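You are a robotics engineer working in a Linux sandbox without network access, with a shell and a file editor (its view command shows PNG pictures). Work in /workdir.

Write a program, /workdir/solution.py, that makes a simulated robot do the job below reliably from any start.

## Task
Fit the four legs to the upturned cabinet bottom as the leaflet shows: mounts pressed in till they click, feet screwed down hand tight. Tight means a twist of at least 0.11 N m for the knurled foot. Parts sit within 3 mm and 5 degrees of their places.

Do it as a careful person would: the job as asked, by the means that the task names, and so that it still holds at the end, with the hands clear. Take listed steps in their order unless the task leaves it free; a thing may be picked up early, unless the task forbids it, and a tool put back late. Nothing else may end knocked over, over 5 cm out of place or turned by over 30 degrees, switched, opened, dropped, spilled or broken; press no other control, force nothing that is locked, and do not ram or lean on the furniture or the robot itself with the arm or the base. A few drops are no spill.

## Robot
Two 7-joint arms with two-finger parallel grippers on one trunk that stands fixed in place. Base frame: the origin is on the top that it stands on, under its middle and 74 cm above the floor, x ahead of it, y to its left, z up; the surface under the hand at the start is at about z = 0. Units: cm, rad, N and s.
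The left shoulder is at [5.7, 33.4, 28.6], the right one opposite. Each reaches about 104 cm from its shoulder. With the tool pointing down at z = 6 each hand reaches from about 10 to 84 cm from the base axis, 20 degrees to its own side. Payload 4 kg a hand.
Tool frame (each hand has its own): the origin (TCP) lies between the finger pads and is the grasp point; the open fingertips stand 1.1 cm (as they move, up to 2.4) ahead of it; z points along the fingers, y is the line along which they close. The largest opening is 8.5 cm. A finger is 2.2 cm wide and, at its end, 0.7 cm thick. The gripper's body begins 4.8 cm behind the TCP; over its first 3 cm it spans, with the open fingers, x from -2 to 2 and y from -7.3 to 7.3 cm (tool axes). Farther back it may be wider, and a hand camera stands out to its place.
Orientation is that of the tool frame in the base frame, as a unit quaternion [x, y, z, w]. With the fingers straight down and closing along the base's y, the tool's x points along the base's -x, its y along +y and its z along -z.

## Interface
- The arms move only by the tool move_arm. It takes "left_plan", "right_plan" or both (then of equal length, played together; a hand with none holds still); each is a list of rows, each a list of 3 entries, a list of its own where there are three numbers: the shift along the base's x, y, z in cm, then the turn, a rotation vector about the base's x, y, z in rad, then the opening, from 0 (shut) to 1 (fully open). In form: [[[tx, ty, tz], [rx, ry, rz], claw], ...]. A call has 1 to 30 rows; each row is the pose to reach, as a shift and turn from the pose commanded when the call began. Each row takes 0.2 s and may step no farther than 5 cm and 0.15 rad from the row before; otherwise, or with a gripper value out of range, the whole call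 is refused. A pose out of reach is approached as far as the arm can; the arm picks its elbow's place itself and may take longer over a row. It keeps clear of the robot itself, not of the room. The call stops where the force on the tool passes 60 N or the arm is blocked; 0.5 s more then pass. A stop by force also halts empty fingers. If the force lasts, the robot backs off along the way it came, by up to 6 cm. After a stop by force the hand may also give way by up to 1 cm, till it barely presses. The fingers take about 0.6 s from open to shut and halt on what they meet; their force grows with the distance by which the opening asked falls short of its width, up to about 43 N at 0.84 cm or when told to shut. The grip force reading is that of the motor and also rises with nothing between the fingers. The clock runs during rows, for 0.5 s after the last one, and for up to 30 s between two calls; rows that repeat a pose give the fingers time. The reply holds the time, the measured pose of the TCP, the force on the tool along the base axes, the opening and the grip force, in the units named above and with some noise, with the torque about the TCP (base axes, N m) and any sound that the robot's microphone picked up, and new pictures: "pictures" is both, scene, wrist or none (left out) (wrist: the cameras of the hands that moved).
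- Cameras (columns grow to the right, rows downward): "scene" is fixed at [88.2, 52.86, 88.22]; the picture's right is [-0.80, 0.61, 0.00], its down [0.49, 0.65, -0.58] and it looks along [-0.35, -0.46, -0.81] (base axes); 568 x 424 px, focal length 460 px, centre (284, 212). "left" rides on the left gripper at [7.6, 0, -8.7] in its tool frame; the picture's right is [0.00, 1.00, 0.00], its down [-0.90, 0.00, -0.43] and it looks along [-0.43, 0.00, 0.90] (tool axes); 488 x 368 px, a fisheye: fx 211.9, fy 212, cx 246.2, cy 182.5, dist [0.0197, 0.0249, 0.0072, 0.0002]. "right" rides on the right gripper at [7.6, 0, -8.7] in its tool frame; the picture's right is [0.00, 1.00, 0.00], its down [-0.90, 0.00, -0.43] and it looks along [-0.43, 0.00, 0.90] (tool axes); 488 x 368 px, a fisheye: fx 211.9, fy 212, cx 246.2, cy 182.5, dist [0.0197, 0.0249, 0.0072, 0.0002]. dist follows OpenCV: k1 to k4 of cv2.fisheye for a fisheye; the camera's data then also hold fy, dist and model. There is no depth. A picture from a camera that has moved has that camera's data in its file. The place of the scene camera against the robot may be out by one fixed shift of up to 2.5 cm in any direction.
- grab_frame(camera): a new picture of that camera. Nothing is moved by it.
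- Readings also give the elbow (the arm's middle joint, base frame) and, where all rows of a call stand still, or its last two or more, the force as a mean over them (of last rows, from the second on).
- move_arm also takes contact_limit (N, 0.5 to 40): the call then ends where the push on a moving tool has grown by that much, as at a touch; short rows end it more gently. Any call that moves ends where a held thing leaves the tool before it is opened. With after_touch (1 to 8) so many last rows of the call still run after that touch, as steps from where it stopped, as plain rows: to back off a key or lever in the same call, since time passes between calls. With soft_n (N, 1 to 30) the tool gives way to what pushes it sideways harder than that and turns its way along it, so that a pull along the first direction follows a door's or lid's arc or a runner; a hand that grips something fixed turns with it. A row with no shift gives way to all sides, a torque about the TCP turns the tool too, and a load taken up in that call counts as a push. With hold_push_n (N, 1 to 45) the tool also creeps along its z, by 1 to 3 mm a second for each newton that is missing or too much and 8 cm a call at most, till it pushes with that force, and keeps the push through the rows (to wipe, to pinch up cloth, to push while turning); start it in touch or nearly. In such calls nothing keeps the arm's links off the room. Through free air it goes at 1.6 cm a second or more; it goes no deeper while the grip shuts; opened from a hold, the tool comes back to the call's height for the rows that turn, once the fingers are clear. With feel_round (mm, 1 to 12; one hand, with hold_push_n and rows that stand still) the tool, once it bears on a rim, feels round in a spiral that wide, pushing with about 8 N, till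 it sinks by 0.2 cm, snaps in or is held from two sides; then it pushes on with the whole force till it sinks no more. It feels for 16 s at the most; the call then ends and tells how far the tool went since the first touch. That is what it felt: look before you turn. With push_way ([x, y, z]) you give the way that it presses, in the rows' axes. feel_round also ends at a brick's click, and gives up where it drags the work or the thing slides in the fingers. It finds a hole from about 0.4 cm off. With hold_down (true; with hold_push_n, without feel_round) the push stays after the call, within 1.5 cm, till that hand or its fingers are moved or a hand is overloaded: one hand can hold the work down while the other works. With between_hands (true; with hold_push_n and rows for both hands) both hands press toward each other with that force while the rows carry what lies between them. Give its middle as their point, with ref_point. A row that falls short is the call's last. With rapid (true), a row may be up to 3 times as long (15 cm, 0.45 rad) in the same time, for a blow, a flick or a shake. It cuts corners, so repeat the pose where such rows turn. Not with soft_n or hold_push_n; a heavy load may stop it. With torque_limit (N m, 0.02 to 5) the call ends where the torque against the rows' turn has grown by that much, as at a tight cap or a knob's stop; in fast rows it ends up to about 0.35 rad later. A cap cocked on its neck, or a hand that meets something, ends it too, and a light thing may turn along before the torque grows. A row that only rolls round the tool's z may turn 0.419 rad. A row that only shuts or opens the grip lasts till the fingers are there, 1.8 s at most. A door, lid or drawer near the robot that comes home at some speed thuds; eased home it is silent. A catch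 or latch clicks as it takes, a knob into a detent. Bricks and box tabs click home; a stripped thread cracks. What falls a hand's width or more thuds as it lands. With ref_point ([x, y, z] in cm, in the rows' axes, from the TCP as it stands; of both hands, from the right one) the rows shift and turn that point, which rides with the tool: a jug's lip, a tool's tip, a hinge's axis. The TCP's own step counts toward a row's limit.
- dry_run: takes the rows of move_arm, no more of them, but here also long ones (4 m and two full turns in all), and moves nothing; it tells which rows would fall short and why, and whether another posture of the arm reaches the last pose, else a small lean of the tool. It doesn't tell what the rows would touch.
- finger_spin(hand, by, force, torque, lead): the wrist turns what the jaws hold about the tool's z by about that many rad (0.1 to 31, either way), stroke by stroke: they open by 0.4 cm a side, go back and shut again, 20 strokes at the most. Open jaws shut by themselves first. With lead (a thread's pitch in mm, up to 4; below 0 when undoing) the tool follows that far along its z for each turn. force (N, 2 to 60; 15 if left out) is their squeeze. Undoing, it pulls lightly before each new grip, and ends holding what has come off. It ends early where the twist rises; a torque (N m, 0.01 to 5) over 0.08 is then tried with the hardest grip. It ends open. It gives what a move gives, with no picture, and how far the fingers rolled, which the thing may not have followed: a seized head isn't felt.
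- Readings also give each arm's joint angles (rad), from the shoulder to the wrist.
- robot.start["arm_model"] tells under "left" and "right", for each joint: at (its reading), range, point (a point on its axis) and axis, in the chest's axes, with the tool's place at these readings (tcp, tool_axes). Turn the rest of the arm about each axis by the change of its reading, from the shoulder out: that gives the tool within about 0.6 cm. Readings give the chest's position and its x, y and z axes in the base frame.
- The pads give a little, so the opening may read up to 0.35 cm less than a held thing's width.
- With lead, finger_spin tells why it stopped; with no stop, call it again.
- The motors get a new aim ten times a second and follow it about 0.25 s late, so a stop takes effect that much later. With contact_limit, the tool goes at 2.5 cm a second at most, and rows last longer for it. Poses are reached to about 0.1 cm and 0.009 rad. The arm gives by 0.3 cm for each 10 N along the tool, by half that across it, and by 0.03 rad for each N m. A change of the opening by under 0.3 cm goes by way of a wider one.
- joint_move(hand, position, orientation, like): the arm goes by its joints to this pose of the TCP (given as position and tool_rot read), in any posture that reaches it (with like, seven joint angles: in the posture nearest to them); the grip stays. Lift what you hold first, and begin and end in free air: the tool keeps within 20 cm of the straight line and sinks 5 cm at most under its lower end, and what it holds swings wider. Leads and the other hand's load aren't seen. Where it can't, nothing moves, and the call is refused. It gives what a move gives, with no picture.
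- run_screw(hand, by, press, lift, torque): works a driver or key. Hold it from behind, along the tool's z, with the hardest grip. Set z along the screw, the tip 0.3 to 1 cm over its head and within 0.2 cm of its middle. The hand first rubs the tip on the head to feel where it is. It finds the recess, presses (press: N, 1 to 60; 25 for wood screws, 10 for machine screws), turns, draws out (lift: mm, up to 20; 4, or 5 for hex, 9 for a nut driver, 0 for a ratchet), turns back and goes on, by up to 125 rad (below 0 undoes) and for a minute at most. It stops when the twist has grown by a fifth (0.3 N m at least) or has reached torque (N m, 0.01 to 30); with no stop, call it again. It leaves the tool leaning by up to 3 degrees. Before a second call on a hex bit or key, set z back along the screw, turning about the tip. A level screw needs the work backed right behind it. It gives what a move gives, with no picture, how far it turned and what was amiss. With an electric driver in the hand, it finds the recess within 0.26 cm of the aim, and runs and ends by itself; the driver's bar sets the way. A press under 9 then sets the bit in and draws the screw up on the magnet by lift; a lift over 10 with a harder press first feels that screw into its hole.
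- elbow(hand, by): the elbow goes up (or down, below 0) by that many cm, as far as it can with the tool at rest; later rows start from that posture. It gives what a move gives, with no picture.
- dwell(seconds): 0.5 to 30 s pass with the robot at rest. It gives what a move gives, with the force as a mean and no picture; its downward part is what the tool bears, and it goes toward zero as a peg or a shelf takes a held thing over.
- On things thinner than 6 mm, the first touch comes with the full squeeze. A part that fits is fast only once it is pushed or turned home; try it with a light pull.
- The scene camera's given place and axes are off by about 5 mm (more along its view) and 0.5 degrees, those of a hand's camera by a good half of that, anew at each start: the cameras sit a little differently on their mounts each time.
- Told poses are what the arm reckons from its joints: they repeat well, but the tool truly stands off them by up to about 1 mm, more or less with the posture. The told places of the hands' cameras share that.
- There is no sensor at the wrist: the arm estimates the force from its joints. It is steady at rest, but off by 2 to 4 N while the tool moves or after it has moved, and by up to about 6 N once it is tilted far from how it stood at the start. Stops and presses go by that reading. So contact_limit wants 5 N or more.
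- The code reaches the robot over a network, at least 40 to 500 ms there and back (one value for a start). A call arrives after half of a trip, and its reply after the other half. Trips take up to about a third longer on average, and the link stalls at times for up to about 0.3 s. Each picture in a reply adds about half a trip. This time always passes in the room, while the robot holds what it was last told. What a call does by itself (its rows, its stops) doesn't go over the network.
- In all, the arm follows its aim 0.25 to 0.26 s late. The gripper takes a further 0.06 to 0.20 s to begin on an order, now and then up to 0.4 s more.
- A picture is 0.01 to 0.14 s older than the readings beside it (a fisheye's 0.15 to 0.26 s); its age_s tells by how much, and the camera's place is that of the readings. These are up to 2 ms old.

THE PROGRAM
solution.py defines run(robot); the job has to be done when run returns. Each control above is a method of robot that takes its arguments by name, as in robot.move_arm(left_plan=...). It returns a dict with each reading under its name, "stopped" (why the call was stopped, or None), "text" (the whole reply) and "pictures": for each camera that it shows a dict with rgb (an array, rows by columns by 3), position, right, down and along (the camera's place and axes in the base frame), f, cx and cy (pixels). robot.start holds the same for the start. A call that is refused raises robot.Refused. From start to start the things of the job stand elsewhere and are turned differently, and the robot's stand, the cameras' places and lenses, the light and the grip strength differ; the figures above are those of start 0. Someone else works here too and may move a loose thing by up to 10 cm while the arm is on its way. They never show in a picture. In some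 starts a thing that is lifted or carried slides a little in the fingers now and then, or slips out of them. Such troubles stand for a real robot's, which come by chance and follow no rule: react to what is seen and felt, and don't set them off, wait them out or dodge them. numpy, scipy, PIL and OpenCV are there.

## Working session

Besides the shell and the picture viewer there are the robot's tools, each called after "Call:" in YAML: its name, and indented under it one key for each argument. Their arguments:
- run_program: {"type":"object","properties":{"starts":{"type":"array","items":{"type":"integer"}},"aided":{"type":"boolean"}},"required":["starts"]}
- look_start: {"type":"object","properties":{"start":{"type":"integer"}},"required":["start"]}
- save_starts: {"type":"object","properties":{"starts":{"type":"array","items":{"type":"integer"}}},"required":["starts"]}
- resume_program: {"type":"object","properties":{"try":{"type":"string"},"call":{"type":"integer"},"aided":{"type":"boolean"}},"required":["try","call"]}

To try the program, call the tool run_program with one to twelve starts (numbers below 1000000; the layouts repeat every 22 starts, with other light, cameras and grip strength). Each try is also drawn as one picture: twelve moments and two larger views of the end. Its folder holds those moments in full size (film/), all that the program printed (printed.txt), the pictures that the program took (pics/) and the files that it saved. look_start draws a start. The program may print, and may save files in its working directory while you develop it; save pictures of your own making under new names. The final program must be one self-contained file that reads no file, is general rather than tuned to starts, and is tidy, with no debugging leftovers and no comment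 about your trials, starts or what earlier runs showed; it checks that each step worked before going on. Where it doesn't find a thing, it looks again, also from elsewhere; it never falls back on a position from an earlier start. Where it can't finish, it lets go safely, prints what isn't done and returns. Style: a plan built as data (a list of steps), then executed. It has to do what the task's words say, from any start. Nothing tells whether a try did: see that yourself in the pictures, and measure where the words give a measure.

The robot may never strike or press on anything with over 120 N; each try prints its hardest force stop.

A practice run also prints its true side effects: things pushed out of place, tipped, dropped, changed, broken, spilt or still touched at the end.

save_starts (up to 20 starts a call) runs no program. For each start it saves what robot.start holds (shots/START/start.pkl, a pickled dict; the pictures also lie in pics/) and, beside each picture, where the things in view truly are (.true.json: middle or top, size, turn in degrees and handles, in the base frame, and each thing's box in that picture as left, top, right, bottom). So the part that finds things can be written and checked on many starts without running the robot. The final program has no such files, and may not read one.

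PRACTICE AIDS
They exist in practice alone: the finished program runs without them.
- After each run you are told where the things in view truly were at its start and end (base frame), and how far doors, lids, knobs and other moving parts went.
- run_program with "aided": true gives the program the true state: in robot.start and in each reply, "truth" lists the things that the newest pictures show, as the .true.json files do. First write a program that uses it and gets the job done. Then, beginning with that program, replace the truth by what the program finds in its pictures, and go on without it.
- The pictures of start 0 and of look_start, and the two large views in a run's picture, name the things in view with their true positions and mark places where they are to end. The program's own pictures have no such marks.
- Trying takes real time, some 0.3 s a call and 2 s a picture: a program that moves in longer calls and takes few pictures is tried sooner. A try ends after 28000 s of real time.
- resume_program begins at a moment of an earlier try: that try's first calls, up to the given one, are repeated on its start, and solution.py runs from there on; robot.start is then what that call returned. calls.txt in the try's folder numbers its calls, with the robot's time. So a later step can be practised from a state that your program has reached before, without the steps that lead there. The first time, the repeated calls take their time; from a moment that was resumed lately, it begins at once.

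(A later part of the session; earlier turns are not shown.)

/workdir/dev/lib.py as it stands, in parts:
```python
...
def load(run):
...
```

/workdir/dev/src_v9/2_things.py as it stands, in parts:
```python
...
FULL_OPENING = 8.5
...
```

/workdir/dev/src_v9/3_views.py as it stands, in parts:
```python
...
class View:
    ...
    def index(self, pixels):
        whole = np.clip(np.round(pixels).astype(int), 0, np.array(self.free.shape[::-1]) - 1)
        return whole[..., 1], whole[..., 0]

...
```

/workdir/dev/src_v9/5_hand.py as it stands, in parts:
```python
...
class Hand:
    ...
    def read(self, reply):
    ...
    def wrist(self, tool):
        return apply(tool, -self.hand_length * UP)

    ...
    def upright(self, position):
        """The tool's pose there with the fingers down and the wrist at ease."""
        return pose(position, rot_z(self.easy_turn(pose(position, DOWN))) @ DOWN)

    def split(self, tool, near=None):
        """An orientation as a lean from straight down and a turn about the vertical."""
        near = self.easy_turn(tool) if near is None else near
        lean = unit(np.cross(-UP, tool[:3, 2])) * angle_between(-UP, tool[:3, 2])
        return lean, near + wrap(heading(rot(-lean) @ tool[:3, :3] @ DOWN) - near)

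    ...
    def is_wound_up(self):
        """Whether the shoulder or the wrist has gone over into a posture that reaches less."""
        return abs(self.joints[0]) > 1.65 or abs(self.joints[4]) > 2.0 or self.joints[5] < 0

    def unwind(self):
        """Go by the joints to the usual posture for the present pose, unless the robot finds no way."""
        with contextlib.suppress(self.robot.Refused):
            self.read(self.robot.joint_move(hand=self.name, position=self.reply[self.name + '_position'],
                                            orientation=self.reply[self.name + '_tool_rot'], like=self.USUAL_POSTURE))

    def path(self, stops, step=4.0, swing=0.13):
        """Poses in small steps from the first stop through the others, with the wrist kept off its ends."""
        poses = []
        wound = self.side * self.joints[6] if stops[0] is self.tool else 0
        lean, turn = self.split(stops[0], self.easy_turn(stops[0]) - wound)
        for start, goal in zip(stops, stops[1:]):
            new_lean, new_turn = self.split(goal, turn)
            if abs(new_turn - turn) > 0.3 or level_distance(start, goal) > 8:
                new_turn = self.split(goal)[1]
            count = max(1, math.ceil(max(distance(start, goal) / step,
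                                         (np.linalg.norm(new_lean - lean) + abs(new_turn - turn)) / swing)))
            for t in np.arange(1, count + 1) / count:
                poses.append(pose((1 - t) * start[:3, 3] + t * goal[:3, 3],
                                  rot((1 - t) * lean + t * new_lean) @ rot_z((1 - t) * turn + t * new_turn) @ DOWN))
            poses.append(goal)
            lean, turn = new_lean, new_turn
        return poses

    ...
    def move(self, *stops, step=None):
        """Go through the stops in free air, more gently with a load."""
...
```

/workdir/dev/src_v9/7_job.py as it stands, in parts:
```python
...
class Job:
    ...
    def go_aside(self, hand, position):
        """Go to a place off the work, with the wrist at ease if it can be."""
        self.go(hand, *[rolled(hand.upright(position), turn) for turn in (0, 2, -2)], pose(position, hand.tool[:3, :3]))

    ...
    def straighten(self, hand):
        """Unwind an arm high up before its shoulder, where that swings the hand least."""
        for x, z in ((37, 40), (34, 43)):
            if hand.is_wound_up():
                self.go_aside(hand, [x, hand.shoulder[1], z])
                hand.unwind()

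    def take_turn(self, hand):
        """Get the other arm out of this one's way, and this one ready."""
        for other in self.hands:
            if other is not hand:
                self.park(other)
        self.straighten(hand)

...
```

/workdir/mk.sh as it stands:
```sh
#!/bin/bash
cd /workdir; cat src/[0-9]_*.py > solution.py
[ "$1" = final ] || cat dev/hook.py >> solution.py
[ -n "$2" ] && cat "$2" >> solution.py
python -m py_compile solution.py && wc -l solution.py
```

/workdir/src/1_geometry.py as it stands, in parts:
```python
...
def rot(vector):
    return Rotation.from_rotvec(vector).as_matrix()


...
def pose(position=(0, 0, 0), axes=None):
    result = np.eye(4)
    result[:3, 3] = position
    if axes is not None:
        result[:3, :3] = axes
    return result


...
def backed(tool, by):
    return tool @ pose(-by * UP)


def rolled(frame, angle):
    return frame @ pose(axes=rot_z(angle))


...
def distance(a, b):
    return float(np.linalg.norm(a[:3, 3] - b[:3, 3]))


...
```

```bash
cd /workdir; ls runs/037_start7000; python - <<'E'
import json,glob,os,re
import numpy as np
calls={}
for l in open('runs/037_start7000/calls.txt'):
    p=l.split()
    if p[0].isdigit(): calls[int(p[0])]=l.strip()
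fs=sorted(glob.glob('runs/037_start7000/pics/*.json'))
fs=[f for f in fs if 'true' not in f]
print(len(fs)); 
j=json.load(open(fs[50])); print(fs[50], j)
for f in fs:
    n=int(os.path.basename(f).split('_')[0])
    if 440<=n<=830:
        j=json.load(open(f))
        print(os.path.basename(f), np.round(j['position'],0), end=' | ')
E
```

```text
calls.txt
film
film.png
pics
printed.txt
solution.py
201
runs/037_start7000/pics/212_left.json {'position': [63.93, -13.5, 26.87], 'right': [-0.9558, -0.294, 0.0102], 'down': [-0.2778, 0.9133, 0.2976], 'along': [-0.0967, 0.2817, -0.9546], 'f': 211.9, 'cx': 246.2, 'cy': 182.5, 'fy': 212.0, 'dist': [0.0197, 0.0249, 0.0072, 0.0002], 'model': 'fisheye', 'age_s': 0.195}
441_right.json [66. -0. 31.] | 444_right.json [ 68. -18.  31.] | 447_right.json [ 68. -34.  31.] | 450_right.json [ 47. -25.  33.] | 453_right.json [ 38. -37.  34.] | 457_right.json [ 37. -20.  34.] | 460_right.json [ 52. -14.  32.] | 463_right.json [ 53. -33.  32.] | 468_left.json [66.  6. 31.] | 471_left.json [68. 24. 31.] | 474_left.json [68. 40. 31.] | 477_left.json [47. 31. 33.] | 480_left.json [38. 42. 34.] | 483_left.json [37. 25. 34.] | 486_left.json [52. 20. 32.] | 489_left.json [53. 39. 32.] | 494_left.json [56. 36. 20.] | 501_left.json [56. -0. 19.] | 503_left.json [63. 13. 28.] | 510_left.json [68.  9. 31.] | 520_right.json [45.  4. 34.] | 523_right.json [66.  0. 31.] | 526_right.json [ 68. -18.  31.] | 529_right.json [ 68. -34.  31.] | 532_right.json [ 47. -26.  33.] | 535_right.json [ 38. -37.  34.] | 538_right.json [ 37. -19.  34.] | 541_right.json [ 52. -14.  32.] | 544_right.json [ 53. -33.  32.] | 556_left.json [68. 24. 31.] | 560_left.json [68. 40. 31.] | 563_left.json [47. 31. 33.] | 566_left.json [38. 43. 34.] | 569_left.json [37. 25. 34.] | 572_left.json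 [52. 20. 32.] | 575_left.json [53. 39. 32.] | 576_left.json [53. 39. 32.] | 588_right.json [46.  4. 34.] | 591_right.json [66.  0. 31.] | 594_right.json [ 67. -18.  31.] | 597_right.json [ 68. -34.  31.] | 600_right.json [ 47. -25.  33.] | 603_right.json [ 38. -37.  34.] | 606_right.json [ 37. -20.  34.] | 609_right.json [ 52. -14.  32.] | 612_right.json [ 53. -33.  32.] | 624_left.json [67. 24. 31.] | 628_left.json [68. 40. 31.] | 631_left.json [47. 31. 33.] | 634_left.json [38. 43. 34.] | 637_left.json [37. 25. 34.] | 640_left.json [52. 20. 32.] | 643_left.json [53. 39. 32.] | 644_left.json [53. 39. 32.] | 656_right.json [45.  4. 34.] | 659_right.json [66.  0. 31.] | 662_right.json [ 68. -18.  31.] | 665_right.json [ 68. -34.  31.] | 668_right.json [ 47. -25.  33.] | 671_right.json [ 38. -37.  34.] | 674_right.json [ 37. -20.  34.] | 677_right.json [ 52. -14.  32.] | 680_right.json [ 53. -33.  32.] | 692_left.json [68. 24. 31.] | 695_left.json [68. 40. 31.] | 698_left.json [47. 31. 33.] | 701_left.json [38. 43. 34.] | 705_left.json [37. 25. 34.] | 708_left.json [52. 20. 32.] | 711_left.json [53. 39. 32.] | 712_left.json [53. 39. 32.] | 723_right.json [45.  4. 34.] | 726_right.json [66. -0. 31.] | 729_right.json [ 67. -18.  31.] | 732_right.json [ 67. -34.  31.] | 736_right.json [ 47. -25.  33.] | 739_right.json [ 38. -37.  34.] | 742_right.json [ 37. -20.  34.] | 745_right.json [ 52. -14.  32.] | 748_right.json [ 53. -33.  32.] | 760_left.json [68. 24. 31.] | 763_left.json [68. 40. 31.] | 766_left.json [47. 31. 33.] | 769_left.json [38. 43. 34.] | 772_left.json [37. 25. 34.] | 775_left.json [52. 20. 32.] | 778_left.json [53. 39. 32.] | 779_left.json [53. 39. 32.] | 791_right.json [45.  4. 34.] | 794_right.json [66. -0. 31.] | 797_right.json [ 68. -18.  31.] | 800_right.json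 [ 67. -34.  31.] | 803_right.json [ 47. -25.  33.] | 806_right.json [ 38. -37.  34.] | 809_right.json [ 37. -20.  34.] | 812_right.json [ 52. -14.  32.] | 815_right.json [ 53. -33.  32.] | 827_left.json [68. 24. 31.] | 830_left.json [68. 40. 31.] | 
```

```bash
cd /workdir; awk '$1>=380 && $1<=860 {printf "%s:%s:%s ", $1, $2, substr($4,1,1)}' runs/037_start7000/calls.txt | fold -w 220
```

```text
380:780.6:m 381:781.4:m 382:781.8:d 383:785.4:m 384:785.5:d 385:788.8:m 386:789.5:m 387:792.4:m 388:792.6:d 389:795.6:m 390:795.7:d 391:802.0:m 392:802.8:m 393:804.3:d 394:810.3:m 395:811.1:m 396:811.3:d 397:813.5:m 398:
814.3:m 399:814.4:d 400:816.6:m 401:817.4:m 402:817.6:d 403:821.0:m 404:821.8:m 405:822.0:d 406:825.2:m 407:826.0:m 408:826.2:d 409:828.4:m 410:829.2:m 411:829.4:d 412:831.6:m 413:832.4:m 414:832.6:d 415:835.0:m 416:835.
8:m 417:836.0:d 418:841.8:m 419:841.9:d 420:845.7:m 421:846.6:m 422:846.7:d 423:848.9:m 424:850.0:m 425:850.2:d 426:852.0:m 427:852.8:m 428:852.9:d 429:856.3:m 430:857.1:m 431:857.3:d 432:860.9:m 433:861.7:m 434:861.9:d 
435:864.1:m 436:864.9:m 437:865.1:d 438:867.3:m 439:868.1:m 440:868.2:d 441:870.7:m 442:871.5:m 443:891.2:d 444:897.9:m 445:900.2:m 446:901.0:m 447:902.1:m 448:904.9:m 449:906.5:m 450:909.1:m 451:909.2:d 452:914.3:m 453:
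915.1:m 454:918.8:m 455:919.6:m 456:921.3:m 457:922.3:m 458:924.9:m 459:926.3:m 460:927.9:m 461:928.9:m 462:929.7:m 463:929.9:d 464:930.0:d 465:930.1:d 466:930.2:d 467:930.4:d 468:933.9:m 469:934.0:d 470:940.2:m 471:941.
0:m 472:942.6:d 473:948.6:m 474:949.4:m 475:949.6:d 476:951.4:m 477:952.2:m 478:952.5:d 479:954.7:m 480:955.5:m 481:955.7:d 482:959.1:m 483:959.9:m 484:960.0:d 485:963.6:m 486:964.4:m 487:964.6:d 488:966.8:m 489:967.6:m 
490:967.9:d 491:970.1:m 492:970.9:m 493:971.1:d 494:973.3:m 495:974.0:m 496:974.2:d 497:980.0:m 498:980.2:d 499:983.0:m 500:983.2:d 501:984.6:m 502:984.8:d 503:985.0:d 504:989.1:m 505:989.9:m 506:990.0:d 507:992.2:m 508:
993.0:m 509:993.2:d 510:996.6:m 511:997.4:m 512:997.5:d 513:1001.1:m 514:1002.0:m 515:1002.1:d 516:1004.3:m 517:1005.1:m 518:1005.3:d 519:1007.5:m 520:1008.3:m 521:1008.5:d 522:1010.9:m 523:1011.7:m 524:1031.4:m 525:1031
.6:d 526:1037.9:m 527:1038.1:d 528:1039.5:m 529:1039.8:d 530:1043.0:m 531:1043.1:d 532:1049.3:m 533:1050.1:m 534:1051.7:d 535:1057.7:m 536:1058.5:m 537:1058.7:d 538:1060.8:m 539:1061.7:m 540:1061.8:d 541:1064.0:m 542:106
4.8:m 543:1065.0:d 544:1068.4:m 545:1069.2:m 546:1069.4:d 547:1073.0:m 548:1073.8:m 549:1074.0:d 550:1075.8:m 551:1076.6:m 552:1076.8:d 553:1079.0:m 554:1079.8:m 555:1080.0:d 556:1082.4:m 557:1083.2:m 558:1083.4:d 559:10
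89.2:m 560:1089.3:d 561:1091.9:m 562:1092.1:d 563:1093.5:m 564:1093.7:d 565:1093.9:d 566:1097.8:m 567:1098.6:m 568:1098.8:d 569:1100.9:m 570:1101.7:m 571:1101.9:d 572:1105.3:m 573:1106.1:m 574:1106.3:d 575:1109.9:m 576:1
110.7:m 577:1110.8:d 578:1113.0:m 579:1113.8:m 580:1114.0:d 581:1116.2:m 582:1117.0:m 583:1117.2:d 584:1119.3:m 585:1120.2:m 586:1139.5:m 587:1139.7:d 588:1146.0:m 589:1146.2:d 590:1147.7:m 591:1147.9:d 592:1151.2:m 593:
1151.3:d 594:1157.6:m 595:1158.4:m 596:1159.9:d 597:1165.9:m 598:1166.7:m 599:1166.9:d 600:1169.1:m 601:1169.9:m 602:1170.1:d 603:1172.3:m 604:1173.1:m 605:1173.3:d 606:1176.7:m 607:1177.5:m 608:1177.6:d 609:1180.8:m 610
:1181.6:m 611:1181.8:d 612:1184.0:m 613:1184.8:m 614:1185.2:d 615:1187.4:m 616:1188.2:m 617:1188.4:d 618:1190.6:m 619:1191.4:m 620:1191.5:d 621:1197.3:m 622:1197.5:d 623:1200.1:m 624:1200.3:d 625:1201.7:m 626:1201.9:d 62
7:1202.0:d 628:1206.0:m 629:1206.8:m 630:1207.0:d 631:1209.2:m 632:1210.0:m 633:1210.2:d 634:1213.5:m 635:1214.3:m 636:1214.5:d 637:1218.1:m 638:1218.9:m 639:1219.1:d 640:1221.3:m 641:1222.2:m 642:1222.4:d 643:1224.6:m 6
44:1225.4:m 645:1225.6:d 646:1228.1:m 647:1229.1:m 648:1249.0:m 649:1249.2:d 650:1255.5:m 651:1255.7:d 652:1257.2:m 653:1257.4:d 654:1260.6:m 655:1260.7:d 656:1266.7:m 657:1267.5:m 658:1269.1:d 659:1275.1:m 660:1275.9:m 
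661:1276.1:d 662:1278.3:m 663:1279.1:m 664:1279.3:d 665:1281.5:m 666:1282.2:m 667:1282.4:d 668:1285.8:m 669:1286.6:m 670:1286.8:d 671:1290.4:m 672:1291.2:m 673:1291.4:d 674:1293.2:m 675:1294.0:m 676:1294.1:d 677:1296.3:m
 678:1297.1:m 679:1297.3:d 680:1299.1:m 681:1300.1:m 682:1300.2:d 683:1306.1:m 684:1306.2:d 685:1308.8:m 686:1309.0:d 687:1310.5:m 688:1310.7:d 689:1310.8:d 690:1314.8:m 691:1315.6:m 692:1315.7:d 693:1317.5:m 694:1318.3:
m 695:1318.5:d 696:1321.8:m 697:1322.6:m 698:1322.8:d 699:1326.6:m 700:1327.4:m 701:1327.6:d 702:1329.8:m 703:1330.6:m 704:1330.7:d 705:1333.0:m 706:1333.8:m 707:1334.0:d 708:1336.3:m 709:1337.1:m 710:1354.9:m 711:1355.1
:d 712:1361.4:m 713:1361.7:d 714:1363.1:m 715:1363.5:d 716:1366.6:m 717:1366.8:d 718:1373.0:m 719:1373.8:m 720:1375.1:d 721:1381.1:m 722:1381.9:m 723:1382.0:d 724:1384.2:m 725:1385.0:m 726:1385.2:d 727:1387.4:m 728:1388.
2:m 729:1388.3:d 730:1391.7:m 731:1392.5:m 732:1392.7:d 733:1396.3:m 734:1397.1:m 735:1397.3:d 736:1399.5:m 737:1400.2:m 738:1400.4:d 739:1402.7:m 740:1403.5:m 741:1403.7:d 742:1406.0:m 743:1406.8:m 744:1407.0:d 745:1412
.8:m 746:1412.9:d 747:1415.5:m 748:1415.8:d 749:1417.2:m 750:1417.4:d 751:1417.5:d 752:1421.5:m 753:1422.2:m 754:1422.4:d 755:1424.4:m 756:1425.2:m 757:1425.4:d 758:1428.8:m 759:1429.5:m 760:1429.7:d 761:1433.3:m 762:143
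4.2:m 763:1434.3:d 764:1436.5:m 765:1437.4:m 766:1437.5:d 767:1439.7:m 768:1440.5:m 769:1440.7:d 770:1443.2:m 771:1444.0:m 772:1460.8:m 773:1461.0:d 774:1467.2:m 775:1480.7:j 776:1480.9:d 777:1484.9:m 778:1485.7:m 779:14
86.8:m 780:1487.8:m 781:1488.8:m 782:1489.8:m 783:1550.7:f 784:1611.0:f 785:1612.5:m 786:1615.0:m 787:1616.3:m 788:1618.3:m 789:1620.7:m 790:1622.1:m 791:1623.7:m 792:1626.1:m 793:1627.5:m 794:1629.1:m 795:1631.5:m 796:1
633.1:m 797:1634.7:m 798:1637.1:m 799:1638.7:m 800:1640.1:m 801:1642.5:m 802:1643.9:m 803:1645.5:m 804:1647.9:m 805:1649.5:m 806:1651.6:m 807:1654.0:m 808:1655.7:m 809:1657.1:m 810:1659.5:m 811:1660.9:m 812:1662.5:m 813:
1664.9:m 814:1666.7:m 815:1668.1:m 816:1670.5:m 817:1671.9:m 818:1673.5:m 819:1675.9:m 820:1677.3:m 821:1678.7:m 822:1681.1:m 823:1682.5:m 824:1684.1:m 825:1686.5:m 826:1687.9:m 827:1689.5:m 828:1691.9:m 829:1693.3:m 830
:1694.9:m 831:1697.3:m 832:1698.8:m 833:1700.4:m 834:1702.8:m 835:1704.2:m 836:1705.8:m 837:1708.2:m 838:1709.6:m 839:1711.0:m 840:1713.4:m 841:1715.0:m 842:1716.6:m 843:1719.0:m 844:1720.5:m 845:1722.3:m 846:1724.8:m 84
7:1726.2:m 848:1727.7:m 849:1730.1:m 850:1731.5:m 851:1733.1:m 852:1735.5:m 853:1736.9:m 854:1738.3:m 855:1740.7:m 856:1742.1:m 857:1743.5:m 858:1745.9:m 859:1747.3:m 860:1749.2:m 
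```

```bash
cd /workdir; cat > dev/x7.py <<'E'


def run(robot):
    job = Job(robot); h = job.hands[1]; h.claw = h.width / FULL_OPENING
    print('at', h.tool[:3, 3], h.joints, h.width, 'right', job.hands[0].tool[:3, 3], 'elbow', robot.start['left_elbow'])
    print(robot.start['arm_model']['left']['range'])
    def tryjm(pos, quat, like):
        try:
            kw = dict(like=like) if like is not None else {}
            r = robot.joint_move(hand='left', position=list(map(float, pos)), orientation=list(map(float, quat)), **kw)
            h.read(r); print('OK', pos, h.joints, r['text'][-300:]); return True
        except robot.Refused as e:
            print('refused', pos, like, e); return False
    p, q = robot.start['left_position'], robot.start['left_tool_rot']
    if tryjm(p, q, h.USUAL_POSTURE): return
    for pos in ([37, 33.4, 40], [42, 33.4, 36], [46, 33.4, 32], [46, 45, 32], [50, 33.4, 40], [40, 45, 42]):
        for turn in (0, -1.5, -2.8):
            t = rolled(h.upright(np.array(pos, float)), turn)
            if tryjm(pos, Rotation.from_matrix(t[:3, :3]).as_quat(), h.USUAL_POSTURE): return
E
./mk.sh final dev/x7.py
```

```text
1575 solution.py
```

Call:
resume_program:
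  try: "runs/037_start7000"
  call: 526

```text
start 7000: the program ran to its end; ended at 1052 s after 7 calls; force stops 0; side effects: none; picture: runs/038_start7000/film.png
truly, at the start (base frame, cm): cabinet leg middle [43.2, 30.7, 5.2], turned -106.0 degrees; cabinet leg middle [68.1, 36.3, 5.2], turned -41.0 degrees; cabinet leg middle [72.3, 29.0, 4.3], turned -41.0 degrees; cabinet leg middle [51.4, 32.4, 5.2], turned 65.0 degrees; leg mount middle [73.0, -7.7, 2.0], turned -72.0 degrees; leg mount middle [62.7, -31.5, 3.1], turned 180.0 degrees; leg mount middle [31.6, -35.5, 2.0], turned -93.0 degrees; leg mount middle [64.7, -41.1, 2.4], turned -118.0 degrees; knurled foot middle [51.0, -34.3, 2.9], turned -53.0 degrees; knurled foot middle [33.1, -24.9, 2.0], turned 4.0 degrees; knurled foot middle [34.4, 30.2, 2.0], turned -157.0 degrees; knurled foot middle [67.6, 43.4, 2.9], turned -96.0 degrees; leg leaflet middle [24.1, 1.0, 13.3], turned 88.0 degrees; cabinet bottom panel middle [53.0, 3.0, 1.8], turned 90.0 degrees; leg job board middle [53.5, 3.0, 1.9], turned 90.0 degrees
truly, at the end (base frame, cm): cabinet leg middle [43.8, -8.3, 7.5], turned -180.0 degrees; cabinet leg middle [43.8, 14.2, 7.5], turned -90.0 degrees; cabinet leg middle [62.2, -8.2, 7.5], turned -92.0 degrees; cabinet leg middle [62.2, 14.2, 7.5], turned -1.0 degrees; leg mount middle [62.2, -8.2, 3.5], turned -89.0 degrees; leg mount middle [62.2, 14.2, 3.5], turned 90.0 degrees; leg mount middle [43.8, -8.2, 3.5], turned -90.0 degrees; leg mount middle [43.8, 14.2, 3.5], turned -90.0 degrees; knurled foot middle [62.2, -8.2, 11.1], turned -24.0 degrees; knurled foot middle [33.1, -24.9, 2.0], turned 4.0 degrees; knurled foot middle [34.4, 30.2, 2.0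], turned -157.0 degrees; knurled foot middle [62.2, 14.2, 12.7], turned -160.0 degrees; crew t-shirt middle [41.9, -56.7, 4.6], its own corners (two of the hem, then the upper outer ends) [[28.6, -57.1, 0.6], [42.7, -55.2, 0.5], [32.4, -66.9, 0.8], [33.9, -51.2, 0.5]], the middle of its top edge [55.2, -59.9, 1.3], 14% lying open; washing tray middle [28.0, -58.5, 2.5], turned 90.0 degrees; crew t-shirt middle [14.1, -60.3, 4.6], its own corners (two of the hem, then the upper outer ends) [[27.3, -60.0, 0.6], [13.3, -61.8, 0.5], [23.6, -50.1, 0.8], [22.1, -65.9, 0.5]], the middle of its top edge [0.8, -57.1, 1.3], 14% lying open
at [37.03 33.57 40.02] [1.59, 0.222, 1.946, 1.6, 2.936, -1.616, -2.485] 8.52 right [ 46.05 -44.06  29.  ] elbow [7.19, 23.1, 69.51]
[[-3.05433, 3.05433], [-2.19911, 2.19911], [-3.05433, 3.05433], [0.03491, 2.53073], [-3.05433, 3.05433], [-2.04204, 2.04204], [-3.05433, 3.05433]]
refused [37.03, 33.57, 40.02] [-0.3, 0.2, -0.3, 1.55, 0.1, 1.5, 0.0] it found no way there; nothing moved
refused [37, 33.4, 40] [-0.3, 0.2, -0.3, 1.55, 0.1, 1.5, 0.0] it found no way there; nothing moved
refused [37, 33.4, 40] [-0.3, 0.2, -0.3, 1.55, 0.1, 1.5, 0.0] it found no way there; nothing moved
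refused [37, 33.4, 40] [-0.3, 0.2, -0.3, 1.55, 0.1, 1.5, 0.0] it found no way there; nothing moved
refused [42, 33.4, 36] [-0.3, 0.2, -0.3, 1.55, 0.1, 1.5, 0.0] it found no way there; nothing moved
refused [42, 33.4, 36] [-0.3, 0.2, -0.3, 1.55, 0.1, 1.5, 0.0] it found no way there; nothing moved
OK [42, 33.4, 36] [1.115, 0.429, 1.672, 1.595, -0.424, 1.592, -1.937] .2, 1.1, -0.8]
right_moment: [-0.01, -0.44, 0.2]
right_opening: 8.52
right_gripper_force: 0.1
right_joint angles: [-0.288, 0.281, -0.021, 1.581, 0.007, 1.285, 0.307]
right_elbow: [17.0, -36.8, 69.01]
chest position: [-0.0, -0.01, 28.59]
chest axes: [[1.0, 0.0, 0.0], [0.0, 1.0, 0.0], [0.0, 0.0, 1.0]]
```

```bash
cd /workdir; ./mk.sh final; cmp solution.py dev/final_v9.py && echo same; ls dev | tr '\n' ' '; cat dev/t26.py
```

```text
1556 solution.py
same
base.py cal.pkl cal0.py cal_0.pkl cov.py e1.py e2.py e3.py e4.py e5.py e6.py e7.py e8.py e9.py final_v9.py held.pkl hook.py lib.py mont.py off.py src_v1 src_v2 src_v3 src_v4 src_v5 src_v6 src_v7 src_v8 src_v9 sum.sh survey.pkl t1.py t10.py t11.py t12.py t13.py t14.py t15.py t16.py t17.py t18.py t19.py t2.py t20.py t21.py t22.py t23.py t24.py t25.py t26.py t27.py t3.py t4.py t5.py t6.py t7.py t8.py t9.py t_cal.py t_dim.py t_dims.py t_g.py t_jig.py t_jig2.py t_leaf.py t_mask.py t_ov.py t_plate.py t_survey.py t_tint.py v1.py v2.py x1.py x2.py x3.py x4.py x5.py x6.py x7.py import pickle, sys
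Q = pickle.load(open(sys.argv[1] + '/joints.pkl', 'rb'))
a, b, step = map(int, sys.argv[2:5])
for r in [r for r in Q if a <= r[0] <= b][::step]: print(r[0], r[1], r[2], r[4], r[5])
```

```bash
cd /workdir; grep -H -E "UNW(IND|OUND)" runs/0[23]*/log.txt | cut -c1-170 | tail -70; sed -n 1,60p src/1_geometry.py
```

```text
runs/024_start22/log.txt:  69.6 #46 UNWIND left [1.321, -0.115, 1.192, 1.599, 0.106, 1.583, 0.168]
runs/024_start22/log.txt:  74.1 #47 UNWOUND left [0.38, -0.024, 0.36, 1.581, 0.009, 1.58, 0.283]
runs/024_start225/log.txt:2133.4 #816 UNWIND right [-1.868, -0.33, -1.356, 1.545, -0.321, 1.665, 0.787]
runs/024_start225/log.txt:2139.3 #817 UNWOUND right [-0.222, -0.005, -0.201, 1.569, -0.003, 1.58, 0.316]
runs/028_start11/log.txt:  64.0 #46 UNWIND left [1.339, -0.112, 1.218, 1.597, 0.103, 1.585, 0.178]
runs/028_start11/log.txt:  68.4 #47 UNWOUND left [0.23, -0.016, 0.223, 1.578, 0.002, 1.581, 0.293]
runs/028_start11/log.txt:1589.0 #719 UNWIND right [1.424, -0.159, 1.269, 1.6, 0.15, 1.59, 0.145]
runs/028_start11/log.txt:1593.4 #720 UNWOUND right [0.269, -0.023, 0.284, 1.583, 0.007, 1.576, 0.316]
runs/028_start22/log.txt:  73.5 #46 UNWIND left [1.36, -0.124, 1.222, 1.599, 0.117, 1.583, 0.161]
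runs/028_start22/log.txt:  78.0 #47 UNWOUND left [0.401, -0.026, 0.382, 1.585, 0.012, 1.576, 0.283]
runs/028_start239/log.txt:1503.8 #652 UNWIND left [1.986, -0.67, 1.075, 1.595, 0.602, 1.85, -0.536]
runs/028_start239/log.txt:1510.2 #653 UNWOUND left [-0.073, -0.009, -0.047, 1.569, -0.005, 1.581, 0.319]
runs/032_start415/log.txt:1451.7 #577 UNWIND left [1.888, -0.56, 1.154, 1.597, 0.518, 1.77, -0.389]
runs/032_start415/log.txt:1457.5 #578 UNWOUND left [0.159, -0.012, 0.173, 1.574, 0.007, 1.585, 0.319]
runs/036_start437/log.txt:1867.6 #864 UNWIND left [1.986, -0.667, 1.079, 1.593, 0.599, 1.848, -0.522]
runs/036_start437/log.txt:1873.4 #865 UNWOUND left [0.131, -0.016, 0.145, 1.578, 0.003, 1.576, 0.323]
runs/036_start443/log.txt: 212.2 #118 UNWIND right [-0.531, 0.005, -0.51, 1.557, 0.005, 1.583, 0.316]
runs/036_start443/log.txt: 214.4 #119 UNWOUND right [-0.529, 0.007, -0.51, 1.557, 0.007, 1.583, 0.314]
"""Fits four legs to the upturned cabinet bottom: the mounts, then the legs, then the feet.

Parts are found by fitting their edges to the pictures of the hand cameras. Each is taken, measured in the hand, lined
up with its seat by sight and pressed home; the feet are spun down and then tightened in short, measured strokes.
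The plan is the list that make_plan gives. A step that fails is tried again after a new look at the bench.
"""
import contextlib
import functools
import itertools
import math
import re
from dataclasses import dataclass, replace

import cv2
import numpy as np
from scipy import ndimage
from scipy.linalg import block_diag
from scipy.optimize import least_squares
from scipy.spatial.transform import Rotation

# ---------------------------------------------------------------- geometry (cm, rad; poses are 4 x 4)

UP = np.array([0.0, 0.0, 1.0])
DOWN = np.diag([-1.0, 1.0, -1.0])


def rot(vector):
    return Rotation.from_rotvec(vector).as_matrix()


def rot_z(angle):
    return rot([0, 0, angle])


def rotvec(matrix):
    return Rotation.from_matrix(matrix).as_rotvec()


def pose(position=(0, 0, 0), axes=None):
    result = np.eye(4)
    result[:3, 3] = position
    if axes is not None:
        result[:3, :3] = axes
    return result


def apply(frame, points):
    return np.asarray(points, float) @ frame[:3, :3].T + frame[:3, 3]


def shifted(frame, by):
    return pose(frame[:3, 3] + by, frame[:3, :3])


def nudged(frame, step):
    """The frame shifted by step[:3] and turned by step[3:], both in its own axes."""
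    return frame @ pose(step[:3], rot(step[3:6]))


def backed(tool, by):
```

```bash
cd /workdir; python - <<'E'
import re
p='src/5_hand.py'; s=open(p).read()
old=s[s.index("    def unwind(self):"):s.index("    def path(self")]
new='''    def unwind(self):
        """Go by the joints to the usual posture at this place, as far as the robot finds a way.

        A wrist that has gone over can only come back through a pose with the hand stretched out ahead."""
        start, eased = self.tool, self.upright(self.tool[:3, 3])
        stretched = backed(pose(self.wrist(eased), rot([0, -1.3, 0]) @ eased[:3, :3]), -self.hand_length)
        for goal in [stretched, eased] if self.joints[5] < 0 else [eased]:
            with contextlib.suppress(self.robot.Refused):
                self.read(self.robot.joint_move(hand=self.name, position=goal[:3, 3].tolist(), like=self.USUAL_POSTURE,
                                                orientation=Rotation.from_matrix(goal[:3, :3]).as_quat().tolist()))
        if distance(self.tool, start) > 1:
            self.move(start)

'''
s=s.replace(old,new); open(p,'w').write(s)
E
sed -n 60,70p src/1_geometry.py
cat > dev/x8.py <<'E'


class _P:
    def __init__(s, r): s.r = r; s.start = r.start; s.Refused = r.Refused
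    def __getattr__(s, name):
        def call(**kw):
            try: r = getattr(s.r, name)(**kw)
            except s.Refused as e:
                if name == 'joint_move': print('   refused', np.round(kw['position']), e)
                raise
            if name == 'joint_move': print('   jm', r[kw['hand'] + '_position'], r[kw['hand'] + '_joint angles'], r['stopped'])
            return r
        return call


def run(robot):
    robot = _P(robot)
    job = Job(robot); b = job.bench
    b.panel = pose([53, 3, 2.7]); b.board = pose([53, 3, 0])
    h = job.hands[1]
    print('L', h.hand_length, 'at', h.tool[:3, 3], h.joints)
    job.straighten(h); print('after', h.tool[:3, 3], h.joints, h.is_wound_up())
    def jm(h, goal, like):
        with contextlib.suppress(robot.Refused):
            h.read(robot.joint_move(hand=h.name, position=goal[:3, 3].tolist(), like=like, orientation=Rotation.from_matrix(goal[:3, :3]).as_quat().tolist()))
    for h in job.hands[::-1]:
        for like in ([1.6, 0.2, 1.9, 1.6, 2.9, -1.6, -2.5], [-1.6, 0.2, -1.9, 1.6, -2.9, -1.6, 2.5], [0, 0, 0, 1.6, 2.9, -1.6, -2.8], [0, 0, 0, 1.6, -2.9, -1.6, 2.8], [2.2, -0.6, 1.2, 1.6, -2.5, -1.6, -2.8], [-2.2, -0.6, -1.2, 1.6, 2.5, -1.6, 2.8]):
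            job.take_turn(h); job.go_aside(h, [37, h.shoulder[1], 40])
            print(h.name, 'wind to', like)
            e = h.upright(h.tool[:3, 3])
            st = backed(pose(h.wrist(e), rot([0, -1.3, 0]) @ e[:3, :3]), -h.hand_length)
            jm(h, st, like[:4] + [0.1, 0.3, 0.0]); jm(h, st, like[:5] + [-0.3, like[6]]); jm(h, e, like)
            if distance(h.tool, e) > 1: h.move(e)
            print(' wound', h.joints, h.is_wound_up())
            job.straighten(h); print(' AFTER', h.tool[:3, 3], h.joints, h.is_wound_up())
E
./mk.sh final dev/x8.py
```

```text
def backed(tool, by):
    return tool @ pose(-by * UP)


def rolled(frame, angle):
    return frame @ pose(axes=rot_z(angle))


def unit(vectors):
    return vectors / (np.linalg.norm(vectors, axis=-1, keepdims=True) + 1e-12)

1598 solution.py
```

Call:
resume_program:
  try: "runs/037_start7000"
  call: 526

```text
start 7000: the program ran to its end; ended at 1450 s after 106 calls; force stops 0; side effects: none; picture: runs/039_start7000/film.png
truly, at the start (base frame, cm): cabinet leg middle [43.2, 30.7, 5.2], turned -106.0 degrees; cabinet leg middle [68.1, 36.3, 5.2], turned -41.0 degrees; cabinet leg middle [72.3, 29.0, 4.3], turned -41.0 degrees; cabinet leg middle [51.4, 32.4, 5.2], turned 65.0 degrees; leg mount middle [73.0, -7.7, 2.0], turned -72.0 degrees; leg mount middle [62.7, -31.5, 3.1], turned 180.0 degrees; leg mount middle [31.6, -35.5, 2.0], turned -93.0 degrees; leg mount middle [64.7, -41.1, 2.4], turned -118.0 degrees; knurled foot middle [51.0, -34.3, 2.9], turned -53.0 degrees; knurled foot middle [33.1, -24.9, 2.0], turned 4.0 degrees; knurled foot middle [34.4, 30.2, 2.0], turned -157.0 degrees; knurled foot middle [67.6, 43.4, 2.9], turned -96.0 degrees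; leg leaflet middle [24.1, 1.0, 13.3], turned 88.0 degrees; cabinet bottom panel middle [53.0, 3.0, 1.8], turned 90.0 degrees; leg job board middle [53.5, 3.0, 1.9], turned 90.0 degrees
truly, at the end (base frame, cm): cabinet leg middle [43.8, -8.3, 7.5], turned -180.0 degrees; cabinet leg middle [43.8, 14.2, 7.5], turned -90.0 degrees; cabinet leg middle [62.2, -8.2, 7.5], turned -92.0 degrees; cabinet leg middle [62.2, 14.2, 7.5], turned -1.0 degrees; leg mount middle [62.2, -8.2, 3.5], turned -89.0 degrees; leg mount middle [62.2, 14.2, 3.5], turned 90.0 degrees; leg mount middle [43.8, -8.2, 3.5], turned -90.0 degrees; leg mount middle [43.8, 14.2, 3.5], turned -90.0 degrees; knurled foot middle [62.2, -8.2, 11.1], turned -24.0 degrees; knurled foot middle [33.1, -24.9, 2.0], turned 4.0 degrees; knurled foot middle [34.4, 30.2, 2.0], turned -157.0 degrees; knurled foot middle [62.2, 14.2, 12.7], turned -160.0 degrees; crew t-shirt middle [41.9, -56.7, 4.6], its own corners (two of the hem, then the upper outer ends) [[28.6, -57.1, 0.6], [42.7, -55.2, 0.5], [32.4, -66.9, 0.8], [33.9, -51.2, 0.5]], the middle of its top edge [55.2, -59.9, 1.3], 14% lying open
 [-0.014, -0.009, 0.007, 1.571, 0.003, 1.581, 0.321] None
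 AFTER [ 37.01 -33.63  39.98] [-0.014, -0.009, 0.007, 1.571, 0.003, 1.581, 0.321] False
right wind to [0, 0, 0, 1.6, 2.9, -1.6, -2.8]
   jm [66.89, -33.46, 62.65] [-0.012, -0.009, 0.003, 1.571, -0.044, 0.279, 0.344] None
   jm [66.86, -33.47, 62.67] [-0.12, -0.007, -0.101, 1.567, 3.081, -0.281, -2.777] None
   jm [37.03, -33.47, 39.94] [1.391, 0.391, 1.981, 1.602, 2.782, -1.689, -2.271] None
 wound [1.391, 0.391, 1.981, 1.602, 2.782, -1.689, -2.271] True
   jm [66.8, -33.54, 62.68] [0.119, -0.016, 0.136, 1.581, -0.056, 0.272, 0.363] None
   jm [36.93, -33.54, 40.02] [0.108, -0.017, 0.122, 1.578, 0.007, 1.578, 0.316] None
 AFTER [ 36.93 -33.54  40.02] [0.108, -0.017, 0.122, 1.578, 0.007, 1.578, 0.316] False
right wind to [0, 0, 0, 1.6, -2.9, -1.6, 2.8]
   jm [66.84, -33.59, 62.67] [0.094, -0.014, 0.115, 1.574, -0.073, 0.281, 0.38] None
   jm [66.81, -33.54, 62.71] [1.351, -0.134, 1.225, 1.604, -2.602, -0.305, 3.014] None
   jm [36.98, -33.48, 40.03] [-1.147, 0.569, -1.909, 1.545, -2.601, -1.773, 2.742] None
 wound [-1.147, 0.569, -1.909, 1.545, -2.601, -1.773, 2.742] True
   jm [66.82, -33.67, 62.66] [-0.079, -0.01, -0.051, 1.576, -0.101, 0.272, 0.403] None
   jm [37.02, -33.6, 40.02] [-0.073, -0.009, -0.047, 1.569, 0.0, 1.581, 0.326] None
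 AFTER [ 37.02 -33.6   40.02] [-0.073, -0.009, -0.047, 1.569, 0.0, 1.581, 0.326] False
right wind to [2.2, -0.6, 1.2, 1.6, -2.5, -1.6, -2.8]
   jm [66.81, -33.51, 62.69] [1.424, -0.159, 1.264, 1.595, 0.644, 0.339, -0.213] None
   jm [66.82, -33.58, 62.7] [1.115, -0.077, 1.063, 1.602, -2.885, -0.278, -3.039] None
   jm [36.99, -33.59, 40.02] [1.435, -0.164, 1.271, 1.597, -2.986, -1.595, -3.007] None
 wound [1.435, -0.164, 1.271, 1.597, -2.986, -1.595, -3.007] True
   jm [66.86, -33.55, 62.73] [0.271, -0.017, 0.293, 1.578, -0.086, 0.279, 0.391] None
   jm [36.99, -33.57, 40.02] [0.239, -0.017, 0.257, 1.578, 0.003, 1.581, 0.318] None
 AFTER [ 36.99 -33.57  40.02] [0.239, -0.017, 0.257, 1.578, 0.003, 1.581, 0.318] False
right wind to [-2.2, -0.6, -1.2, 1.6, 2.5, -1.6, 2.8]
   jm [66.82, -33.6, 62.69] [-1.868, -0.073, -1.702, 1.545, -0.579, 0.33, 0.826] None
   jm [66.79, -33.58, 62.72] [-0.426, 0.0, -0.396, 1.56, -0.112, 0.283, 0.414] None
   jm [36.97, -33.62, 40.03] [-0.382, 0.0, -0.356, 1.56, -0.002, 1.583, 0.326] None
 wound [-0.382, 0.0, -0.356, 1.56, -0.002, 1.583, 0.326] False
 AFTER [ 36.97 -33.62  40.03] [-0.382, 0.0, -0.356, 1.56, -0.002, 1.583, 0.326] False
```

```bash
cd /workdir; ./mk.sh final; grep -c . runs/039_start7000/printed.txt; head -12 runs/039_start7000/printed.txt; grep -E "refused|AFTER|wound" runs/039_start7000/printed.txt | cut -c1-140
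```

```text
1563 solution.py
96
L 30.950006462034864 at [37.03 33.57 40.02] [1.59, 0.222, 1.946, 1.6, 2.936, -1.616, -2.485]
   jm [66.77, 33.5, 62.6] [0.464, -0.028, 0.468, 1.59, 0.026, 0.274, 0.29] None
   jm [36.97, 33.49, 40.03] [0.419, -0.026, 0.428, 1.585, 0.01, 1.58, 0.314] None
after [36.97 33.49 40.03] [0.419, -0.026, 0.428, 1.585, 0.01, 1.58, 0.314] False
left wind to [1.6, 0.2, 1.9, 1.6, 2.9, -1.6, -2.5]
   jm [66.81, 33.5, 62.68] [1.433, -0.164, 1.267, 1.599, 0.665, 0.333, -0.229] None
   jm [66.82, 33.51, 62.69] [1.848, 0.103, 2.051, 1.6, 2.438, -0.351, -2.203] None
   jm [37.0, 33.52, 40.0] [1.482, 0.297, 1.939, 1.599, 2.868, -1.649, -2.389] None
 wound [1.482, 0.297, 1.939, 1.599, 2.868, -1.649, -2.389] True
   jm [66.82, 33.45, 62.58] [0.421, -0.024, 0.431, 1.583, -0.023, 0.281, 0.335] None
   jm [37.01, 33.54, 40.03] [0.374, -0.023, 0.387, 1.581, 0.007, 1.58, 0.316] None
 AFTER [37.01 33.54 40.03] [0.374, -0.023, 0.387, 1.581, 0.007, 1.58, 0.316] False
 wound [1.482, 0.297, 1.939, 1.599, 2.868, -1.649, -2.389] True
 AFTER [37.01 33.54 40.03] [0.374, -0.023, 0.387, 1.581, 0.007, 1.58, 0.316] False
 wound [-1.143, 0.569, -1.906, 1.546, -2.599, -1.77, 2.74] True
 AFTER [37.01 33.56 40.04] [-0.012, -0.01, 0.007, 1.571, 0.002, 1.581, 0.319] False
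 wound [1.391, 0.389, 1.983, 1.6, 2.78, -1.689, -2.267] True
 AFTER [36.85 33.56 40.01] [0.3, -0.026, 0.312, 1.587, 0.009, 1.578, 0.309] False
 wound [-1.154, 0.569, -1.911, 1.55, -2.599, -1.766, 2.742] True
 AFTER [36.95 33.53 40.07] [-0.035, -0.014, -0.014, 1.573, 0.0, 1.578, 0.323] False
 wound [1.456, -0.161, 1.288, 1.595, -2.988, -1.597, -3.004] True
 AFTER [36.99 33.59 40.05] [0.197, -0.017, 0.218, 1.578, 0.003, 1.58, 0.321] False
 wound [-0.557, 0.002, -0.531, 1.56, 0.002, 1.578, 0.325] False
 AFTER [36.99 33.59 40.  ] [-0.557, 0.002, -0.531, 1.56, 0.002, 1.578, 0.325] False
 wound [1.497, 0.297, 1.958, 1.602, 2.866, -1.648, -2.388] True
 AFTER [ 36.97 -33.61  40.07] [0.304, -0.021, 0.316, 1.58, 0.012, 1.581, 0.311] False
 wound [-1.141, 0.576, -1.918, 1.55, -2.592, -1.773, 2.735] True
 AFTER [ 37.01 -33.63  39.98] [-0.014, -0.009, 0.007, 1.571, 0.003, 1.581, 0.321] False
 wound [1.391, 0.391, 1.981, 1.602, 2.782, -1.689, -2.271] True
 AFTER [ 36.93 -33.54  40.02] [0.108, -0.017, 0.122, 1.578, 0.007, 1.578, 0.316] False
 wound [-1.147, 0.569, -1.909, 1.545, -2.601, -1.773, 2.742] True
 AFTER [ 37.02 -33.6   40.02] [-0.073, -0.009, -0.047, 1.569, 0.0, 1.581, 0.326] False
 wound [1.435, -0.164, 1.271, 1.597, -2.986, -1.595, -3.007] True
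 AFTER [ 36.99 -33.57  40.02] [0.239, -0.017, 0.257, 1.578, 0.003, 1.581, 0.318] False
 wound [-0.382, 0.0, -0.356, 1.56, -0.002, 1.583, 0.326] False
 AFTER [ 36.97 -33.62  40.03] [-0.382, 0.0, -0.356, 1.56, -0.002, 1.583, 0.326] False
```

View /workdir/runs/039_start7000/film.png

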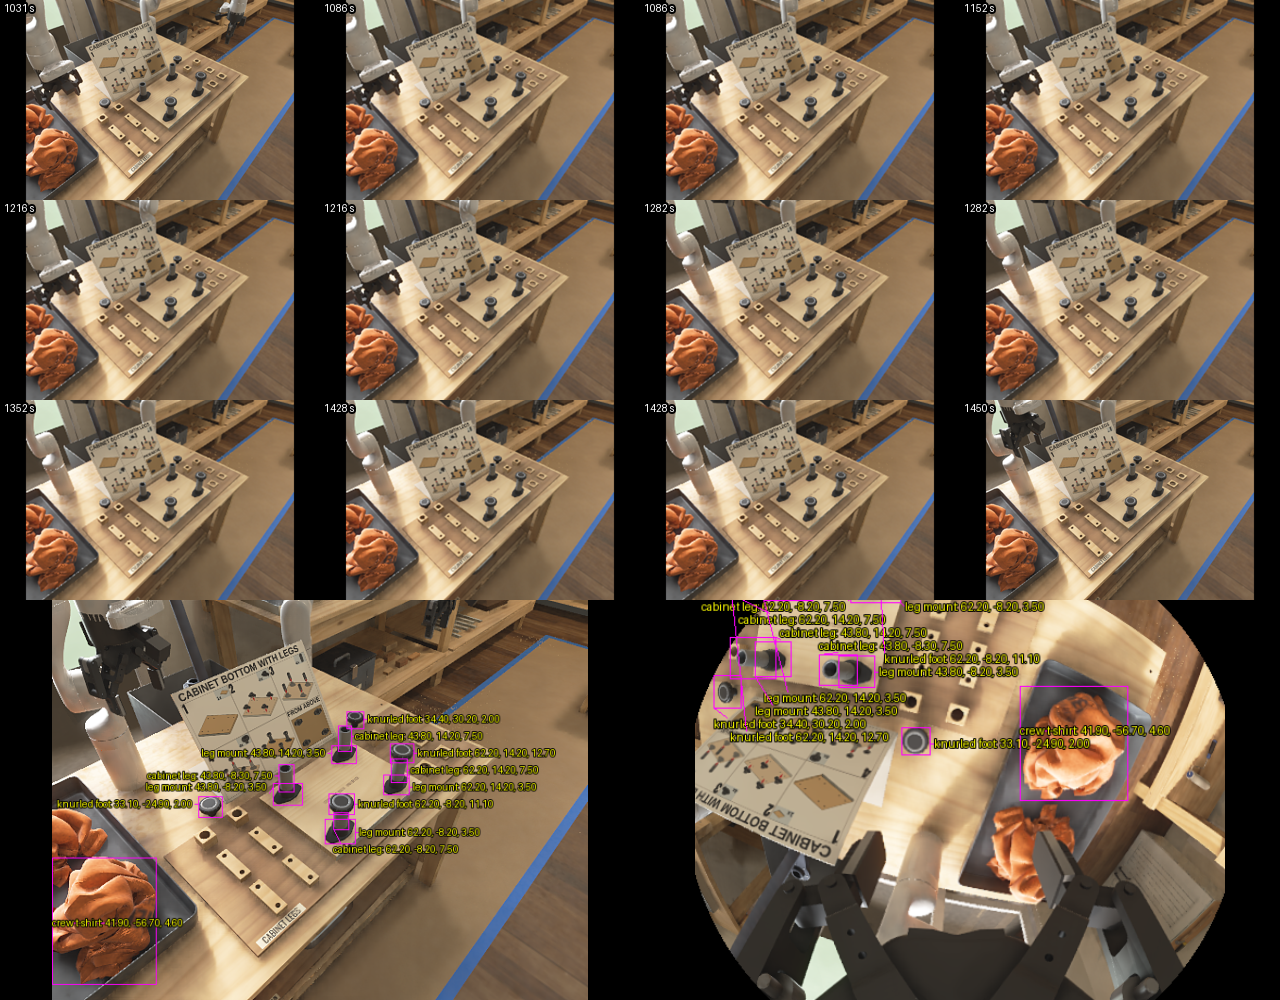

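```bash
cd /workdir; ./mk.sh final; awk 'length>120' solution.py; grep -n -E "open\(|pickle|truth|_LOG" solution.py; diff dev/final_v9.py solution.py; cp -r src dev/src_v10; cp solution.py dev/final_v10.py
```

```text
1563 solution.py
755,758c755,765
<         """Go by the joints to the usual posture for the present pose, unless the robot finds no way."""
<         with contextlib.suppress(self.robot.Refused):
<             self.read(self.robot.joint_move(hand=self.name, position=self.reply[self.name + '_position'],
<                                             orientation=self.reply[self.name + '_tool_rot'], like=self.USUAL_POSTURE))
---
>         """Go by the joints to the usual posture at this place, as far as the robot finds a way.
> 
>         A wrist that has gone over can only come back through a pose with the hand stretched out ahead."""
>         start, eased = self.tool, self.upright(self.tool[:3, 3])
>         stretched = backed(pose(self.wrist(eased), rot([0, -1.3, 0]) @ eased[:3, :3]), -self.hand_length)
>         for goal in [stretched, eased] if self.joints[5] < 0 else [eased]:
>             with contextlib.suppress(self.robot.Refused):
>                 self.read(self.robot.joint_move(hand=self.name, position=goal[:3, 3].tolist(), like=self.USUAL_POSTURE,
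>                                                 orientation=Rotation.from_matrix(goal[:3, :3]).as_quat().tolist()))
>         if distance(self.tool, start) > 1:
>             self.move(start)
```

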